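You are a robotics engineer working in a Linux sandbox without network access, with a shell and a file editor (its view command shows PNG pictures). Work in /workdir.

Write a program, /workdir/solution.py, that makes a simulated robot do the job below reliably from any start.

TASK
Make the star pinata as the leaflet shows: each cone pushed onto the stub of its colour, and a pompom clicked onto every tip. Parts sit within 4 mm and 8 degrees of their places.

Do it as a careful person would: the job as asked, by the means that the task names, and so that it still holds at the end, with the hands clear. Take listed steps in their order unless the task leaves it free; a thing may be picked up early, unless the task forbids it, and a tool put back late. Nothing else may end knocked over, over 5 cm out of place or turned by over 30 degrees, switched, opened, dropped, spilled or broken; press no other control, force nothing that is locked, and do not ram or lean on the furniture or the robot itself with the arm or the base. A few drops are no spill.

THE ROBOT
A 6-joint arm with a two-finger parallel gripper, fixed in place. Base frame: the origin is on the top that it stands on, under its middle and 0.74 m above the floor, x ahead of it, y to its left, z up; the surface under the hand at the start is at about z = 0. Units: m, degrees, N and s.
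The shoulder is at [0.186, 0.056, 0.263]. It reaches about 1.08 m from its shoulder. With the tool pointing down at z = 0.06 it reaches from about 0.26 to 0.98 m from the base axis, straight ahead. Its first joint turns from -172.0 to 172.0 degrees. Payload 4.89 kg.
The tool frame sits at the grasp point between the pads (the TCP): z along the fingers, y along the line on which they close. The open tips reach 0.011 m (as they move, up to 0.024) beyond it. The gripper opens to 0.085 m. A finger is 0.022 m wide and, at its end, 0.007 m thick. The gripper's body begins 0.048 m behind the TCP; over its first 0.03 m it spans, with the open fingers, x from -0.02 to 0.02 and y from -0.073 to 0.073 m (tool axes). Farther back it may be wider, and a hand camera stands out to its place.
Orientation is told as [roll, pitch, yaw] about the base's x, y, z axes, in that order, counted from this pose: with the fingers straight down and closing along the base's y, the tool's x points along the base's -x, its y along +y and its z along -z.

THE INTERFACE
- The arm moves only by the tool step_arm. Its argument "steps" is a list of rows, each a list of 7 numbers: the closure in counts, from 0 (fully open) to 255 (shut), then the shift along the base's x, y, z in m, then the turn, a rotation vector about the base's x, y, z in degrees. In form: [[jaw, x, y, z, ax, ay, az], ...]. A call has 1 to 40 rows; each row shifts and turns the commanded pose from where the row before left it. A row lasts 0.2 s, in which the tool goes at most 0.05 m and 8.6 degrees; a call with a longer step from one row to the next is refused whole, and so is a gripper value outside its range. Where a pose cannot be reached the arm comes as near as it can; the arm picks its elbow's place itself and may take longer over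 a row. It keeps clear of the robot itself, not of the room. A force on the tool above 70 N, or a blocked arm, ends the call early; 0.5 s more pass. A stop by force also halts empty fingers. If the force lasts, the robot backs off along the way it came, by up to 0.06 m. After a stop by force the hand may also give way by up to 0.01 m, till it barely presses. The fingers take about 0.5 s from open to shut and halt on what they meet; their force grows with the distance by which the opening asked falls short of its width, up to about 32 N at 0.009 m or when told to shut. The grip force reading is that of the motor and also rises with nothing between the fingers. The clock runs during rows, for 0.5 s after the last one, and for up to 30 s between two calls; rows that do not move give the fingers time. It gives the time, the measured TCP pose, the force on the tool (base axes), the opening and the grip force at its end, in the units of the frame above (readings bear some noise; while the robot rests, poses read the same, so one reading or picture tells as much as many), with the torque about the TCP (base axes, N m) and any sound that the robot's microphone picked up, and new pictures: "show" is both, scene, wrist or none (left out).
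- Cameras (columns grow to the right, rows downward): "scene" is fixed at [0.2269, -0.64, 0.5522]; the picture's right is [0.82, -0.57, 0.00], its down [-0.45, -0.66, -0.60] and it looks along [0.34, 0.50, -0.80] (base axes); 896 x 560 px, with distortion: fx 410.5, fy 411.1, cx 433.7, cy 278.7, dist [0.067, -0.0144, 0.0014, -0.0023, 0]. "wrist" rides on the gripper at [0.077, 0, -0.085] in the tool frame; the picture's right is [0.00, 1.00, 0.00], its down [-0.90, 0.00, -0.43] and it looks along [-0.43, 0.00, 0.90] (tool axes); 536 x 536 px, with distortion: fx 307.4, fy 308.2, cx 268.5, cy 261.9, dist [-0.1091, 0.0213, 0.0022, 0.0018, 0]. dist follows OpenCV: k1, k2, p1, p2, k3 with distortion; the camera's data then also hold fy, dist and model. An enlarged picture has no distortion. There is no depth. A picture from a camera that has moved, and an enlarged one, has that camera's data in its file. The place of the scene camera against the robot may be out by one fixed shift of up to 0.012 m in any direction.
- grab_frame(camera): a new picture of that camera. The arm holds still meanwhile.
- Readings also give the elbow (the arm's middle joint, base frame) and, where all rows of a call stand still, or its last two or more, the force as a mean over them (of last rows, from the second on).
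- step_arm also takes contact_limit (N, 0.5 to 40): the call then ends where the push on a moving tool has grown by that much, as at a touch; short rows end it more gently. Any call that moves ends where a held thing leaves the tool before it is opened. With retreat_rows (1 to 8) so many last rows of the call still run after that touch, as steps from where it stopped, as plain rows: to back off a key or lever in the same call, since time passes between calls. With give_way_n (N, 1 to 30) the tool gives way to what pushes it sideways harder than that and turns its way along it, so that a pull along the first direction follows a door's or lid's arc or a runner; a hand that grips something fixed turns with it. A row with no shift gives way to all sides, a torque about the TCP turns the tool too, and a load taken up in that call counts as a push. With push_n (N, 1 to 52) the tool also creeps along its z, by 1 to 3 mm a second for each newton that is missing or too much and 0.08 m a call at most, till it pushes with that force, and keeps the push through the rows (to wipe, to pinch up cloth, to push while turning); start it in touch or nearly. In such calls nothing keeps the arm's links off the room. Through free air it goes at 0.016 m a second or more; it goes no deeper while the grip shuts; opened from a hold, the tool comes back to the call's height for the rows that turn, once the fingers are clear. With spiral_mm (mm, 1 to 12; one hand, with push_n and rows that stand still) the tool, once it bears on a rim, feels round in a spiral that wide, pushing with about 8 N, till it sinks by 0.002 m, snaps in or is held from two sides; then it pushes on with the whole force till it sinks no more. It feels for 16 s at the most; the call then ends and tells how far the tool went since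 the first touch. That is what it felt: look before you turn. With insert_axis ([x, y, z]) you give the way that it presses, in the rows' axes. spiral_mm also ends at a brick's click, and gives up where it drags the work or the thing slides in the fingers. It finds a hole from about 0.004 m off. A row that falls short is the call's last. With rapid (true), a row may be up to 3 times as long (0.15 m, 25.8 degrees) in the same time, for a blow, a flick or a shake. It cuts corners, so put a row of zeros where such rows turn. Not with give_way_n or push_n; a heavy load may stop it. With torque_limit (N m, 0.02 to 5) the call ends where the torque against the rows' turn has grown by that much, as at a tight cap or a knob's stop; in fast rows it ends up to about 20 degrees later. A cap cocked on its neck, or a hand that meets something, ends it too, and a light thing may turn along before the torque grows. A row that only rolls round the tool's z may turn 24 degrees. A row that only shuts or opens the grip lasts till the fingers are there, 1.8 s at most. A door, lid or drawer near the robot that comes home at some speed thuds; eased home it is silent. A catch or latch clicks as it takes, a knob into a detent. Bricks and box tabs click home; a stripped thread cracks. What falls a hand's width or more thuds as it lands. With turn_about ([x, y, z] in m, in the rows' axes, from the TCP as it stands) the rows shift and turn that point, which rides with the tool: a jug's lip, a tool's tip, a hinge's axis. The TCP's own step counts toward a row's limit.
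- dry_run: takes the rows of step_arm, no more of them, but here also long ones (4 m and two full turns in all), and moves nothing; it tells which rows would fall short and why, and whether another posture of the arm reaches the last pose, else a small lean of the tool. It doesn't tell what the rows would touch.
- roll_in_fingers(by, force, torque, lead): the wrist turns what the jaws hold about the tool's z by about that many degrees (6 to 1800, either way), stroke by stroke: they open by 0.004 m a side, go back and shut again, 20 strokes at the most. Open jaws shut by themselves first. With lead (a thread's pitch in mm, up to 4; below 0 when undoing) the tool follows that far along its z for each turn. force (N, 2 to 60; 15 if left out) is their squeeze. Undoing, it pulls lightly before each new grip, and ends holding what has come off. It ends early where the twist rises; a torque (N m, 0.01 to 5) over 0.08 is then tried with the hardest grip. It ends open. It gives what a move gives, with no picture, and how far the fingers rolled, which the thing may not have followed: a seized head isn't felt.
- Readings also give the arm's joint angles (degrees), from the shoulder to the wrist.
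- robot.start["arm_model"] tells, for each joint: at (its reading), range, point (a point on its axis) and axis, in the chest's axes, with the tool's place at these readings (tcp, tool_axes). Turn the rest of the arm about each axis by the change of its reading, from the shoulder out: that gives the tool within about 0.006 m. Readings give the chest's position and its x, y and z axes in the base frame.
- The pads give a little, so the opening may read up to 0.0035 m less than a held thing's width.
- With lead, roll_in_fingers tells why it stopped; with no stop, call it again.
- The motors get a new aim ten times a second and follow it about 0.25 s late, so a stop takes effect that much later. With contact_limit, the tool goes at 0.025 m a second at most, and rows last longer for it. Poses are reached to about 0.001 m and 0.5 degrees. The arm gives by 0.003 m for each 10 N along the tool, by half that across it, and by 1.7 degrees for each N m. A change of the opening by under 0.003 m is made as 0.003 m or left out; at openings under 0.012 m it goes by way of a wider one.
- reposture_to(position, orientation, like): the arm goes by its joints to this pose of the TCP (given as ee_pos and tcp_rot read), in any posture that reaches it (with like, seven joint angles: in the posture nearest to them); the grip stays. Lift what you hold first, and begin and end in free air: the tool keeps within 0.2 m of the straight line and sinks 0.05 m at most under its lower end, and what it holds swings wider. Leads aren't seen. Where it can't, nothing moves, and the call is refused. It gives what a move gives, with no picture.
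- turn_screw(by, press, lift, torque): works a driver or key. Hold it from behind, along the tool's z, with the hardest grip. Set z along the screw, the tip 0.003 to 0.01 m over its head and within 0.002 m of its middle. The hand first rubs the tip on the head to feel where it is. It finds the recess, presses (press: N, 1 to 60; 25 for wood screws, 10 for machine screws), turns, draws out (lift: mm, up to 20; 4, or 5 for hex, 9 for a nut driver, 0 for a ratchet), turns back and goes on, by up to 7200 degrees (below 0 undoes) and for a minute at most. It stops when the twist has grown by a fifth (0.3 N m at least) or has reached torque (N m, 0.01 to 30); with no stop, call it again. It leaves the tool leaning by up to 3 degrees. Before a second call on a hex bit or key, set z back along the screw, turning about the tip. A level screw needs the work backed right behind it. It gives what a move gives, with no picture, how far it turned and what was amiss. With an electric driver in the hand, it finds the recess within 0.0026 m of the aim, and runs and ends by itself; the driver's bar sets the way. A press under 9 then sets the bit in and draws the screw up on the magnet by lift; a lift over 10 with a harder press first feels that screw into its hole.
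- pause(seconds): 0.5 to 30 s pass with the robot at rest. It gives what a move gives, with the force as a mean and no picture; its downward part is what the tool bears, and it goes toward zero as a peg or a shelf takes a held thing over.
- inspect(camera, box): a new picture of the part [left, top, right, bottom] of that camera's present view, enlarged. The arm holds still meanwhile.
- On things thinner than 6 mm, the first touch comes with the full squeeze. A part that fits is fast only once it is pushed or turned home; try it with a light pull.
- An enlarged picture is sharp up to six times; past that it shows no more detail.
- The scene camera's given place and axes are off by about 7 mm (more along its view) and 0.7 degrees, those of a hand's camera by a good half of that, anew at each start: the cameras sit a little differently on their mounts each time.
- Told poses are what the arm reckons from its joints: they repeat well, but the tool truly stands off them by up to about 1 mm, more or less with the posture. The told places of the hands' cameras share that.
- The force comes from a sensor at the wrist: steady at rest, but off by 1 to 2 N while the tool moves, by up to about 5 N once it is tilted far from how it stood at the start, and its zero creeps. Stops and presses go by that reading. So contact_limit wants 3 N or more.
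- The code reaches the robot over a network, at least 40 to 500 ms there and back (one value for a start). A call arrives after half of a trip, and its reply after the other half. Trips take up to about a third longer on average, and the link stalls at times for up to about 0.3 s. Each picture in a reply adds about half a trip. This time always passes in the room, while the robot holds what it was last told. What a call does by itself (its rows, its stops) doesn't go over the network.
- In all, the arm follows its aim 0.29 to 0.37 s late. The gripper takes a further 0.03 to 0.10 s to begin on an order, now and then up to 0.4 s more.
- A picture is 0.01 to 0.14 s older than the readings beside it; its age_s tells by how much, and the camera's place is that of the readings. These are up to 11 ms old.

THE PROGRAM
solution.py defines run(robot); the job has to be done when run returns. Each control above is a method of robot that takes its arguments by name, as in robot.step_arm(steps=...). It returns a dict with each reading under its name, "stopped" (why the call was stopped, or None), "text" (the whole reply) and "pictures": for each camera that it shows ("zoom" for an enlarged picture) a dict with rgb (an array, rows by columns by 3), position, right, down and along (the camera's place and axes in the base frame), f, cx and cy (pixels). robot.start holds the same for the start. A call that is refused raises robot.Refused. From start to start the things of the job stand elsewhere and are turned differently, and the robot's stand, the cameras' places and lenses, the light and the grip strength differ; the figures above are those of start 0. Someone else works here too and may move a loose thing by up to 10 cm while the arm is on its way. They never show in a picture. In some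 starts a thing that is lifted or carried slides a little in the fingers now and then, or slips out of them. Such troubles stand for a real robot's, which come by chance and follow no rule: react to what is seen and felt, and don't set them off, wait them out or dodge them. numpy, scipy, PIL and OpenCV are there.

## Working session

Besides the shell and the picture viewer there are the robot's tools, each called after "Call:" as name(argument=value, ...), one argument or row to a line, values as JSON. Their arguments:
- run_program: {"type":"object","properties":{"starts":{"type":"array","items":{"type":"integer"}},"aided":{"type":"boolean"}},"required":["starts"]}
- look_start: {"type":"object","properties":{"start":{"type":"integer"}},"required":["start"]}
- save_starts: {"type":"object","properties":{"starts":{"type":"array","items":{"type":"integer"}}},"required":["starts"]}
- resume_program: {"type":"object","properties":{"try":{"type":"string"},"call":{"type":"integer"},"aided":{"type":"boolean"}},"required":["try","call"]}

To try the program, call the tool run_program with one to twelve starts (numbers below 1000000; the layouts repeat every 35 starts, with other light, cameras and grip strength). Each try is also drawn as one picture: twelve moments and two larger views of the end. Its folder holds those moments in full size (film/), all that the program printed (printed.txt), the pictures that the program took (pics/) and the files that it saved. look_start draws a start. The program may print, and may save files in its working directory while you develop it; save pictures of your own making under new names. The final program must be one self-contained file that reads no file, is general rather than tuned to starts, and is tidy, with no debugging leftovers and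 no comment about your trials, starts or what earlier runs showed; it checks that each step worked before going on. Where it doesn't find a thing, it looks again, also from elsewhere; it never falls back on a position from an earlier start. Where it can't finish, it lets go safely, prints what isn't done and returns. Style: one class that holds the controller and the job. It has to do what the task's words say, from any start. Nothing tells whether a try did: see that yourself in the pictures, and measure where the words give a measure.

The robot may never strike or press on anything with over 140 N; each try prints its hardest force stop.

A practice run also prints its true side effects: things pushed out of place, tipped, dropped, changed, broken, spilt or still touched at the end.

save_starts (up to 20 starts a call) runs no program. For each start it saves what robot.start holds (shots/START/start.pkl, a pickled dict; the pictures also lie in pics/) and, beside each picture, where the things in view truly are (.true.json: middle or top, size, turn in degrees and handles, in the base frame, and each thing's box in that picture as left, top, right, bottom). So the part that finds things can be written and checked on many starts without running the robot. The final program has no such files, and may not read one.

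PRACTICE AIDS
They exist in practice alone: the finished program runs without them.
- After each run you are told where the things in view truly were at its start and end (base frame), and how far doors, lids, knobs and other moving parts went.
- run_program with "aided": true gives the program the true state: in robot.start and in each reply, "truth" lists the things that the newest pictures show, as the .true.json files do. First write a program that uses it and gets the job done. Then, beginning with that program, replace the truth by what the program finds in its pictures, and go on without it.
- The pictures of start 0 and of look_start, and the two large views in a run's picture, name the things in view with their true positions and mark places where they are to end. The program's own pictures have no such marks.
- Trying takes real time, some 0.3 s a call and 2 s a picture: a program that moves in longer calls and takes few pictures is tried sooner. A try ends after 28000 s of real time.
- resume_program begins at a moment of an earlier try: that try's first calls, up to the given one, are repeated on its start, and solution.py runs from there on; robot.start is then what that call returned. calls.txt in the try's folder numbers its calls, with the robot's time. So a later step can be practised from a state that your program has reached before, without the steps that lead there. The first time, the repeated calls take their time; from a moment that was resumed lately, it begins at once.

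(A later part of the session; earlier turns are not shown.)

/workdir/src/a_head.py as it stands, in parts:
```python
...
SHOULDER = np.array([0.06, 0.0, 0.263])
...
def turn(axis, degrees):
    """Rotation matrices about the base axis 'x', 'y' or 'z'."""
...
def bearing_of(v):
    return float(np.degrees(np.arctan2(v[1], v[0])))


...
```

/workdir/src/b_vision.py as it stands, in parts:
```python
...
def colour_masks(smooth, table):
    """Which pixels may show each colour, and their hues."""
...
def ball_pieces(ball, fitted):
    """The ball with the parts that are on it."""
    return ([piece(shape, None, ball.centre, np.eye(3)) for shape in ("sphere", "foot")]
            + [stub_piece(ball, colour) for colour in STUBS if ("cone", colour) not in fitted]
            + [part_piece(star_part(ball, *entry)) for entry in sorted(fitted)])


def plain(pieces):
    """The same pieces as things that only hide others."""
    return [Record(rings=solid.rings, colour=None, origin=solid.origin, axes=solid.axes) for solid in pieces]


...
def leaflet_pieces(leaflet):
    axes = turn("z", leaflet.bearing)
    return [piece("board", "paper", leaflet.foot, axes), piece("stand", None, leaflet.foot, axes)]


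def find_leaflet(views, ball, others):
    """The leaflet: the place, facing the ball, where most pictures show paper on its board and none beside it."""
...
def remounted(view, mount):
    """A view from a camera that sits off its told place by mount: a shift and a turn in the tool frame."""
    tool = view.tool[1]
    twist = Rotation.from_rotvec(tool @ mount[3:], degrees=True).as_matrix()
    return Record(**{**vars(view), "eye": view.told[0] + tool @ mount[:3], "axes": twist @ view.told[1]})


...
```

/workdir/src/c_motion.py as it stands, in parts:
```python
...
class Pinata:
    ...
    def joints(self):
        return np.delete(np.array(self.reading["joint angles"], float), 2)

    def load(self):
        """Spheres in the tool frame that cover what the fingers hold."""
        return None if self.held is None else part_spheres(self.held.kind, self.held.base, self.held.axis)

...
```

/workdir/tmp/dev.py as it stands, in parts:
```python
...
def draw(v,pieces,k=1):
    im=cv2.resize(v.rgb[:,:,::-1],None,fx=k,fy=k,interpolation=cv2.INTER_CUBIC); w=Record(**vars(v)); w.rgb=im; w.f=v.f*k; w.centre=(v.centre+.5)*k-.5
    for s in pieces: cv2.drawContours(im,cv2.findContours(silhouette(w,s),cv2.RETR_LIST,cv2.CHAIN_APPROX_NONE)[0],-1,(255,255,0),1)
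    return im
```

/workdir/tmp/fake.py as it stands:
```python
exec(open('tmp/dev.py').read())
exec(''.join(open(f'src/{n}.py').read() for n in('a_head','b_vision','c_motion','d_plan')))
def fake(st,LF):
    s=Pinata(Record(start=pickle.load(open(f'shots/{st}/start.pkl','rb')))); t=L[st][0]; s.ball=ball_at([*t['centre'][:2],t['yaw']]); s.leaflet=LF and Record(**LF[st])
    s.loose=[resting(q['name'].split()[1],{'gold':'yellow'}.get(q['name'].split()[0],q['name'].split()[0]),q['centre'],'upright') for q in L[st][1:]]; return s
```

Call:
run_program(
  starts=[9,5,33],
)

```text
start 9: the program ran to its end; ended at 88 s after 45 calls; force stops 0; side effects: none; picture: runs/020_start9/film.png
truly, at the start (base frame, m): pinata ball middle [0.534, -0.27, 0.092], turned -176.0 degrees; red cone middle [0.476, -0.476, 0.05], turned -122.0 degrees; yellow cone middle [0.363, -0.213, 0.05], turned -33.0 degrees; blue cone middle [0.744, -0.364, 0.05], turned -5.0 degrees; orange cone middle [0.228, -0.479, 0.05], turned -47.0 degrees; green cone middle [0.668, -0.388, 0.05], turned -25.0 degrees; purple cone middle [0.245, -0.321, 0.05], turned 158.0 degrees; pink cone middle [0.521, -0.395, 0.05], turned -136.0 degrees; gold rosette middle [0.257, -0.249, 0.005], turned -94.0 degrees; white pompom middle [0.351, -0.48, 0.013], turned 63.0 degrees; white pompom middle [0.392, -0.297, 0.013], turned 158.0 degrees; white pompom middle [0.153, -0.402, 0.013], turned 102.0 degrees; white pompom middle [0.6, -0.132, 0.013], turned -35.0 degrees; white pompom middle [0.872, -0.42, 0.013], turned -88.0 degrees; white pompom middle [0.774, -0.144, 0.013], turned -30.0 degrees; white pompom middle [0.649, -0.2, 0.013], turned 56.0 degrees
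truly, at the end (base frame, m): pinata ball middle [0.534, -0.27, 0.092], turned -176.0 degrees; red cone middle [0.476, -0.476, 0.05], turned -122.0 degrees; yellow cone middle [0.365, -0.218, 0.05], turned -32.0 degrees; blue cone middle [0.744, -0.364, 0.05], turned -5.0 degrees; orange cone middle [0.228, -0.479, 0.05], turned -47.0 degrees; green cone middle [0.668, -0.388, 0.05], turned -25.0 degrees; purple cone middle [0.245, -0.321, 0.05], turned 158.0 degrees; pink cone middle [0.521, -0.395, 0.05], turned -136.0 degrees; gold rosette middle [0.257, -0.249, 0.005], turned -94.0 degrees; white pompom middle [0.351, -0.48, 0.013], turned 63.0 degrees; white pompom middle [0.392, -0.297, 0.013], turned 158.0 degrees; white pompom middle [0.153, -0.402, 0.013], turned 102.0 degrees; white pompom middle [0.6, -0.132, 0.013], turned -35.0 degrees; white pompom middle [0.872, -0.42, 0.013], turned -88.0 degrees; white pompom middle [0.774, -0.144, 0.013], turned -30.0 degrees; white pompom middle [0.649, -0.2, 0.013], turned 56.0 degrees
pics 15 leaflet [ 0.473 -0.083] 10.9 0.1 corner r 0.18 mount [1.6, 6.3, -2.2] [-0.03 -0.3   0.11] ball [532.8, -268.9] 184.4 15 [] t 87.2

start 5: the program ran to its end; ended at 78 s after 45 calls; force stops 0; side effects: none; picture: runs/020_start5/film.png
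truly, at the start (base frame, m): pinata ball middle [0.509, -0.278, 0.092], turned 1.0 degrees; red cone middle [0.696, -0.375, 0.05], turned -133.0 degrees; yellow cone middle [0.178, -0.318, 0.05], turned 144.0 degrees; blue cone middle [0.896, -0.427, 0.05], turned -102.0 degrees; orange cone middle [0.603, -0.45, 0.05], turned -83.0 degrees; green cone middle [0.901, -0.331, 0.05], turned -9.0 degrees; purple cone middle [0.38, -0.409, 0.05], turned -166.0 degrees; pink cone middle [0.439, -0.161, 0.05], turned -31.0 degrees; gold rosette middle [0.326, -0.332, 0.005], turned 94.0 degrees; white pompom middle [0.359, -0.255, 0.013], turned 164.0 degrees; white pompom middle [0.264, -0.41, 0.013], turned 153.0 degrees; white pompom middle [0.343, -0.138, 0.013], turned -161.0 degrees; white pompom middle [0.644, -0.14, 0.013], turned 115.0 degrees; white pompom middle [0.818, -0.282, 0.013], turned -63.0 degrees; white pompom middle [0.636, -0.365, 0.013], turned -21.0 degrees; white pompom middle [0.548, -0.093, 0.013], turned -87.0 degrees
truly, at the end (base frame, m): pinata ball middle [0.509, -0.278, 0.092], turned 1.0 degrees; red cone middle [0.696, -0.375, 0.05], turned -133.0 degrees; yellow cone middle [0.178, -0.318, 0.05], turned 144.0 degrees; blue cone middle [0.896, -0.427, 0.05], turned -102.0 degrees; orange cone middle [0.603, -0.45, 0.05], turned -83.0 degrees; green cone middle [0.901, -0.331, 0.05], turned -9.0 degrees; purple cone middle [0.38, -0.409, 0.05], turned -166.0 degrees; pink cone middle [0.439, -0.161, 0.05], turned -31.0 degrees; gold rosette middle [0.326, -0.332, 0.005], turned 94.0 degrees; white pompom middle [0.359, -0.255, 0.013], turned 164.0 degrees; white pompom middle [0.264, -0.41, 0.013], turned 153.0 degrees; white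 pompom middle [0.343, -0.138, 0.013], turned -161.0 degrees; white pompom middle [0.644, -0.14, 0.013], turned 115.0 degrees; white pompom middle [0.818, -0.282, 0.013], turned -63.0 degrees; white pompom middle [0.636, -0.365, 0.013], turned -21.0 degrees; white pompom middle [0.548, -0.093, 0.013], turned -87.0 degrees
pics 15 leaflet [ 0.446 -0.034] -3.3 0.52 corner r 0.224 mount [0.6, 0.2, -4.3] [-0.14  0.02  0.17] ball [508.5, -278.6] 1.0 16 [] t 78.2

start 33: the program ran to its end; ended at 84 s after 51 calls; force stops 0; side effects: none; picture: runs/020_start33/film.png
truly, at the start (base frame, m): pinata ball middle [0.502, -0.273, 0.092], turned -102.0 degrees; red cone middle [0.734, -0.297, 0.05], turned -154.0 degrees; yellow cone middle [0.379, -0.328, 0.05], turned -7.0 degrees; blue cone middle [0.876, -0.252, 0.05], turned -83.0 degrees; orange cone middle [0.261, -0.531, 0.05], turned 99.0 degrees; green cone middle [0.964, -0.489, 0.05], turned -60.0 degrees; purple cone middle [0.35, -0.248, 0.05], turned -166.0 degrees; pink cone middle [0.631, -0.463, 0.05], turned -61.0 degrees; gold rosette middle [0.415, -0.462, 0.005], turned 61.0 degrees; white pompom middle [0.348, -0.554, 0.013], turned -27.0 degrees; white pompom middle [0.13, -0.455, 0.013], turned -35.0 degrees; white pompom middle [0.218, -0.469, 0.013], turned -164.0 degrees; white pompom middle [0.537, -0.547, 0.013], turned 53.0 degrees; white pompom middle [0.791, -0.442, 0.013], turned -23.0 degrees; white pompom middle [0.814, -0.302, 0.013], turned -120.0 degrees; white pompom middle [0.855, -0.476, 0.013], turned -37.0 degrees
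truly, at the end (base frame, m): pinata ball middle [0.502, -0.273, 0.092], turned -102.0 degrees; red cone middle [0.734, -0.297, 0.05], turned -154.0 degrees; yellow cone middle [0.379, -0.328, 0.05], turned -7.0 degrees; blue cone middle [0.876, -0.252, 0.05], turned -83.0 degrees; orange cone middle [0.261, -0.531, 0.05], turned 99.0 degrees; green cone middle [0.964, -0.489, 0.05], turned -60.0 degrees; purple cone middle [0.35, -0.248, 0.05], turned -166.0 degrees; pink cone middle [0.631, -0.463, 0.05], turned -61.0 degrees; gold rosette middle [0.415, -0.462, 0.005], turned 61.0 degrees; white pompom middle [0.348, -0.554, 0.013], turned -27.0 degrees; white pompom middle [0.13, -0.455, 0.013], turned -35.0 degrees; white pompom middle [0.218, -0.469, 0.013], turned -164.0 degrees; white pompom middle [0.537, -0.547, 0.013], turned 53.0 degrees; white pompom middle [0.791, -0.442, 0.013], turned -23.0 degrees; white pompom middle [0.814, -0.302, 0.013], turned -120.0 degrees; white pompom middle [0.855, -0.476, 0.013], turned -37.0 degrees
pics 17 leaflet [ 0.483 -0.159] 1.4 0.42 corner r 0.21 mount [-4.5, 1.0, -2.1] [0.15 0.13 0.46] ball [501.0, -273.9] 257.8 15 [] t 83.4
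```

```bash
cd /workdir; cat >> tmp/dev.py <<'EOF'
def load_view(fn):
    d=pickle.load(open(fn,'rb')); st=d.pop('state'); v=Record(**d); v.rgb=cv2.imdecode(v.rgb,1); v.blind=np.unpackbits(v.blind)[:536*536].reshape(536,536)>0
    sm=cv2.GaussianBlur(v.rgb.astype('f4'),(0,0),.7); v.masks,v.hue=colour_masks(sm,v.table); v.tone=np.sqrt(sm)
    v.s=Record(**{k:(Record(**x) if isinstance(x,dict) else [Record(**p) for p in x] if isinstance(x,list) else x) for k,x in st.items()}); return v
def sheet(ims,cols,size,fn='tmp/a.png'):
    ims=[cv2.resize(i,(size,size*i.shape[0]//i.shape[1]),interpolation=cv2.INTER_AREA) for i in ims]; ims+=[ims[0]*0]*(-len(ims)%cols)
    cv2.imwrite(fn,np.vstack([np.hstack(ims[k:k+cols]) for k in range(0,len(ims),cols)]))
EOF
cat runs/020_start*/log.txt; ls runs/020_start9 | head -30 | tr '\n' ' '
cat > tmp/t.py <<'EOF'
exec(open('tmp/fake.py').read()); ims=[]
for st in(9,5,33):
    V=[load_view(f) for f in sorted(glob.glob(f'runs/020_start{st}/v*.pkl'))]; l=V[-1].s.leaflet; W=[v for v in V if v.s.leaflet is None]; W=W[:5]+W[-2:]
    ims+=[draw(remounted(v,V[-1].s.mount),leaflet_pieces(l)) for v in W]
sheet(ims,7,280)
EOF
python tmp/t.py
```

```text
calls.txt film film.png log.txt pics printed.txt solution.py v001.pkl v002.pkl v003.pkl v004.pkl v005.pkl v006.pkl v007.pkl v008.pkl v009.pkl v010.pkl v011.pkl v012.pkl v013.pkl v014.pkl v015.pkl 
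```

View /workdir/runs/020_start9/film.png

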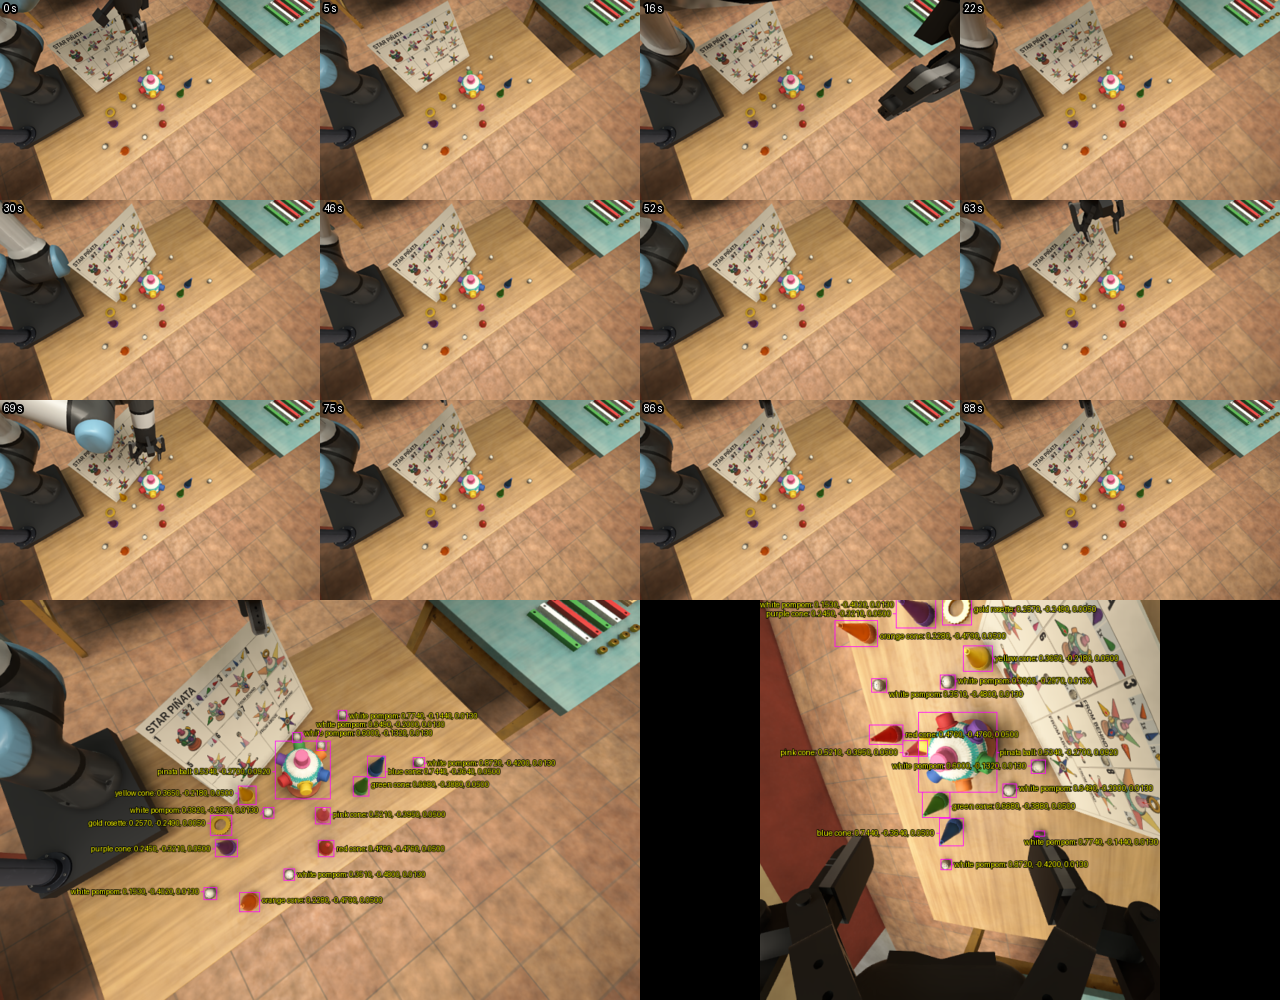

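```bash
cd /workdir; ls runs/020_start5/film | tr '\n' ' '; cat > tmp/t2.py <<'EOF'
import cv2,glob,numpy as np
rows=[]
for st in(9,5,33):
    F=sorted(glob.glob(f'runs/020_start{st}/film/*.png'))+sorted(glob.glob(f'runs/020_start{st}/film/*.jpg')); F=[f for f in F if 'wrist' not in f]; a,b=cv2.imread(F[0]),cv2.imread(F[11]); rows.append(cv2.addWeighted(a,.5,b,.5,0)[:380,:600])
t=cv2.imread('tmp/a.png'); r=np.hstack(rows); r=cv2.resize(r,(t.shape[1],r.shape[0]*t.shape[1]//r.shape[1])); cv2.imwrite('tmp/b.png',np.vstack([r,t]))
EOF
python tmp/t2.py
```

```text
00_0s.png 01_6s.png 02_11s.png 03_19s.png 04_25s.png 05_31s.png 06_42s.png 07_56s.png 08_62s.png 09_68s.png 10_74s.png 11_78s.png 
```

View /workdir/tmp/b.png

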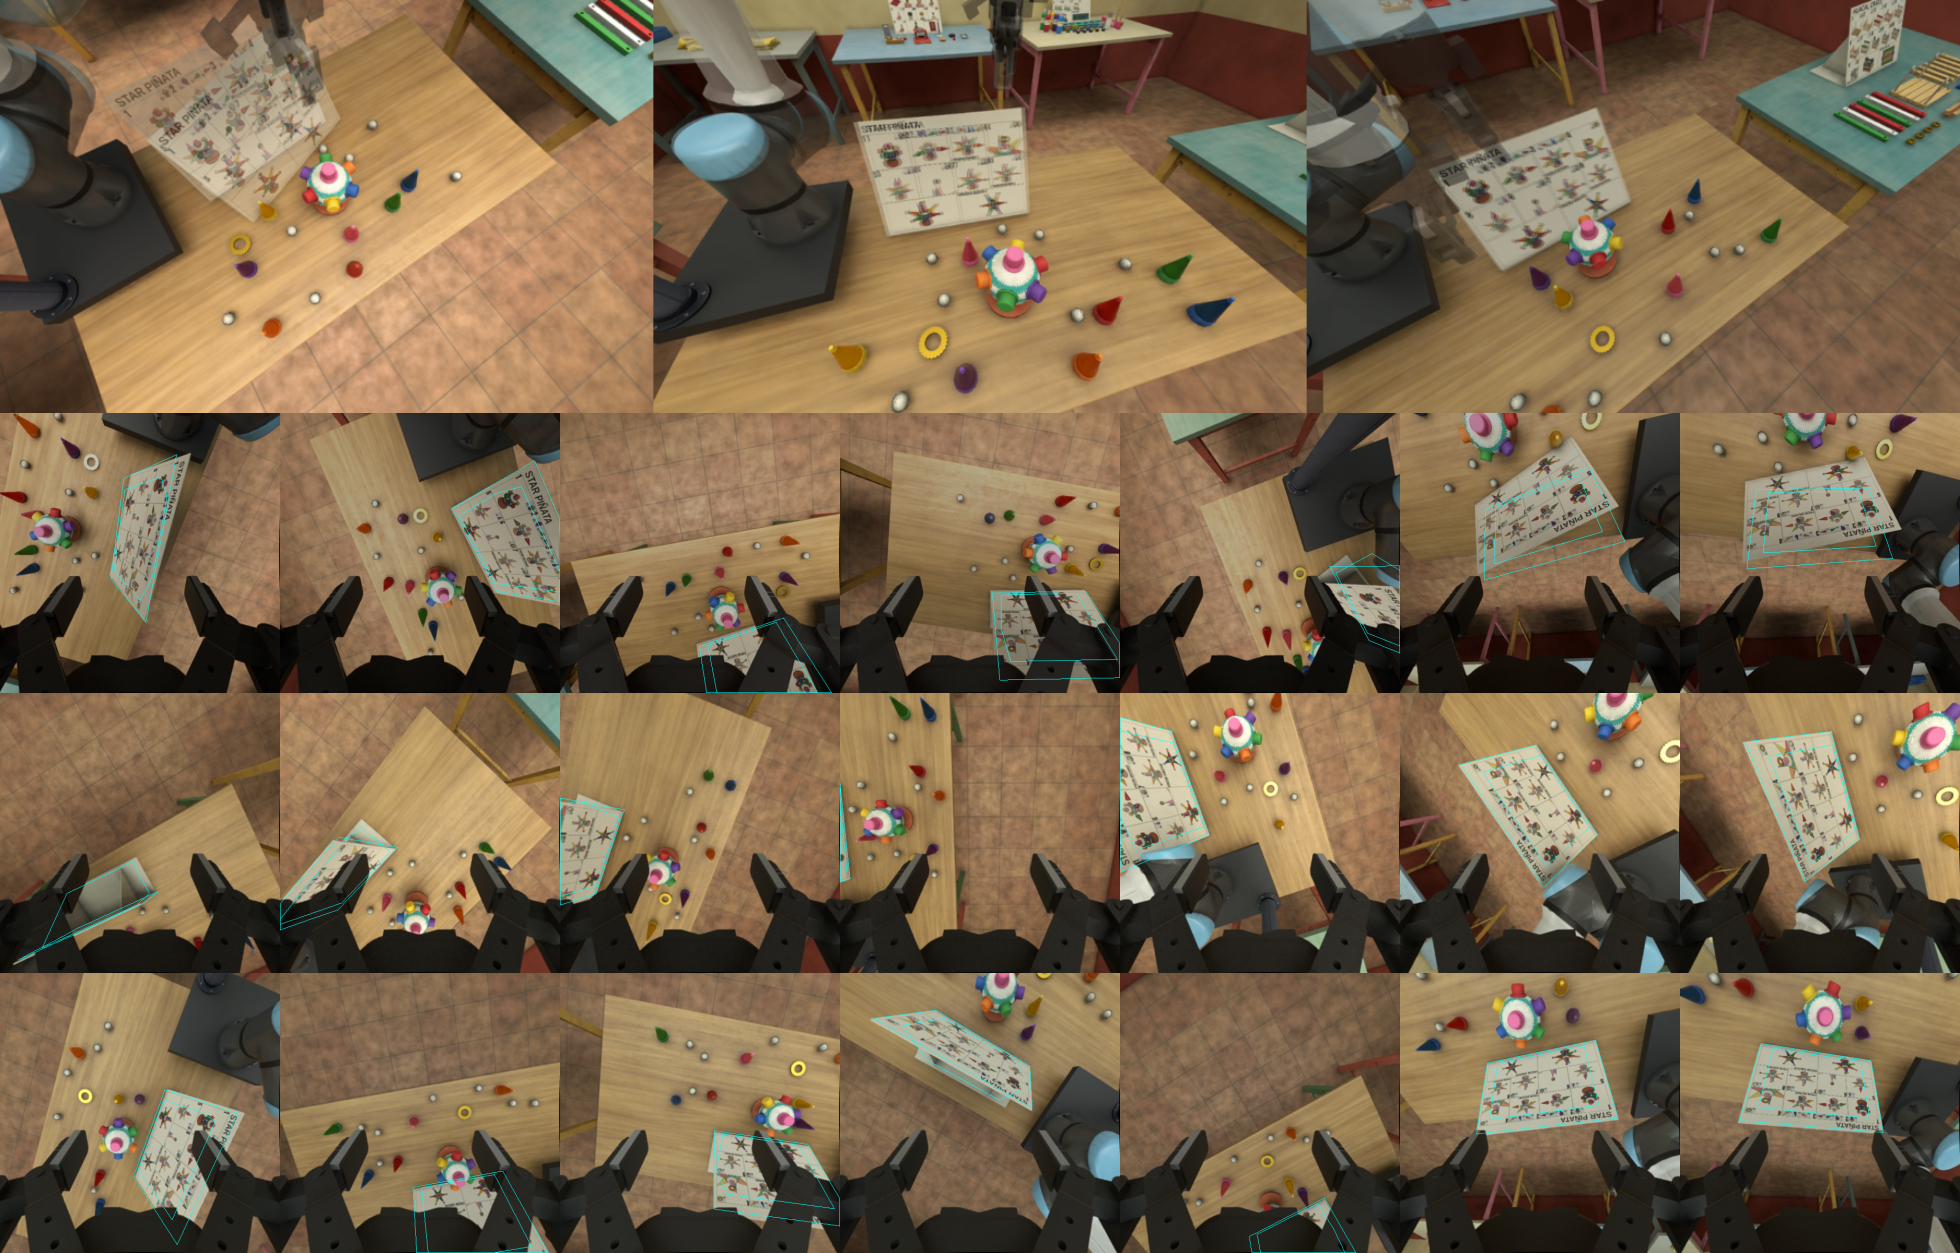

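```bash
cd /workdir
cat > tmp/t.py <<'EOF'
exec(open('tmp/fake.py').read())
LF=pickle.load(open('tmp/leaflets.pkl','rb'))
for st in range(35):
    if not LF[st] or st==14: continue
    s=fake(st,LF); l=s.leaflet; c=l.foot+np.array([[x,0.1485,0] for x in(-.21,.21)])@turn('z',l.bearing).T-SHOULDER*[1,1,0]; c=min(c,key=np.linalg.norm)
    if np.linalg.norm(c)<0.28: print(st,'r %.3f'%np.linalg.norm(c),'blocked q1 %.0f'%(bearing_of(c)-90),'start q1',s.joints[0],'share %.2f'%l.share)
V=[load_view(f) for f in sorted(glob.glob(f'runs/020_start9/v*.pkl'))]; m=V[-1].s.mount; b=V[-1].s.ball; O=plain(ball_pieces(b,set()))
for W in(V[:1],V[5:7]): print(find_leaflet([remounted(v,m) for v in W],b,O))
for st in(5,33):
  V=[load_view(f) for f in sorted(glob.glob(f'runs/020_start{st}/v*.pkl'))]; m=V[-1].s.mount; b=V[-1].s.ball; O=plain(ball_pieces(b,set())); W=[v for v in V if v.s.leaflet is None]
  print(st,find_leaflet([remounted(v,m) for v in W[-2:]],b,O))
EOF
python tmp/t.py
```

```text
0 r 0.231 blocked q1 -112 start q1 -65.8 share 0.07
5 r 0.210 blocked q1 -58 start q1 2.8 share 0.29
8 r 0.249 blocked q1 -78 start q1 -64.8 share 0.12
9 r 0.193 blocked q1 -62 start q1 -37.3 share 0.34
13 r 0.206 blocked q1 -84 start q1 -29.7 share 0.35
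16 r 0.237 blocked q1 -63 start q1 -70.5 share 0.48
18 r 0.271 blocked q1 -159 start q1 -68.5 share 0.27
26 r 0.224 blocked q1 -78 start q1 -62.4 share 0.73
28 r 0.244 blocked q1 -81 start q1 -60.3 share 0.38
30 r 0.272 blocked q1 -77 start q1 -91.7 share 0.22
32 r 0.253 blocked q1 -66 start q1 -59.5 share 0.30
33 r 0.201 blocked q1 -91 start q1 -70.6 share 0.48
namespace(foot=array([ 0.4467, -0.0724,  0.    ]), bearing=np.float64(6.055671713844356), share=0.6106194690265486, score=np.float32(50.0))
None
5 namespace(foot=array([ 0.4464, -0.0326,  0.    ]), bearing=np.float64(-3.4748692331874187), share=0.3720430107526882, score=np.float32(73.917786))
33 namespace(foot=array([ 0.4848, -0.1593,  0.    ]), bearing=np.float64(1.7651245426594773), share=0.5203426124197003, score=np.float32(71.41778))
```

```bash
cd /workdir; cat > tmp/t.py <<'EOF'
exec(open('tmp/fake.py').read()); ims=[]; ms=[]
for st in(9,5,33):
  V=[load_view(f) for f in sorted(glob.glob(f'runs/020_start{st}/v*.pkl'))]; m=V[-1].s.mount; b=V[-1].s.ball; O=plain(ball_pieces(b,set())); W=[remounted(v,m) for v in V if v.s.leaflet is None][-2:]
  l=find_leaflet(W,b,O); print(st,W[0].table,W[1].table)
  for v in W:
    im=draw(v,leaflet_pieces(l)[:1] if l else []); k=im.copy(); k[v.masks['white']]=(0,255,0); k[v.masks['paper']&~v.masks['white']]=(255,0,0); ims+=[im,k]
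sheet(ims[:4]+ims[4:6]+ims[8:10],4,480)
EOF
python tmp/t.py
```

```text
9 [140. 111.  77.] [142. 113.  80.]
5 [171. 138.  90.] [167. 133.  91.]
33 [155. 129.  87.] [151. 126.  86.]
```

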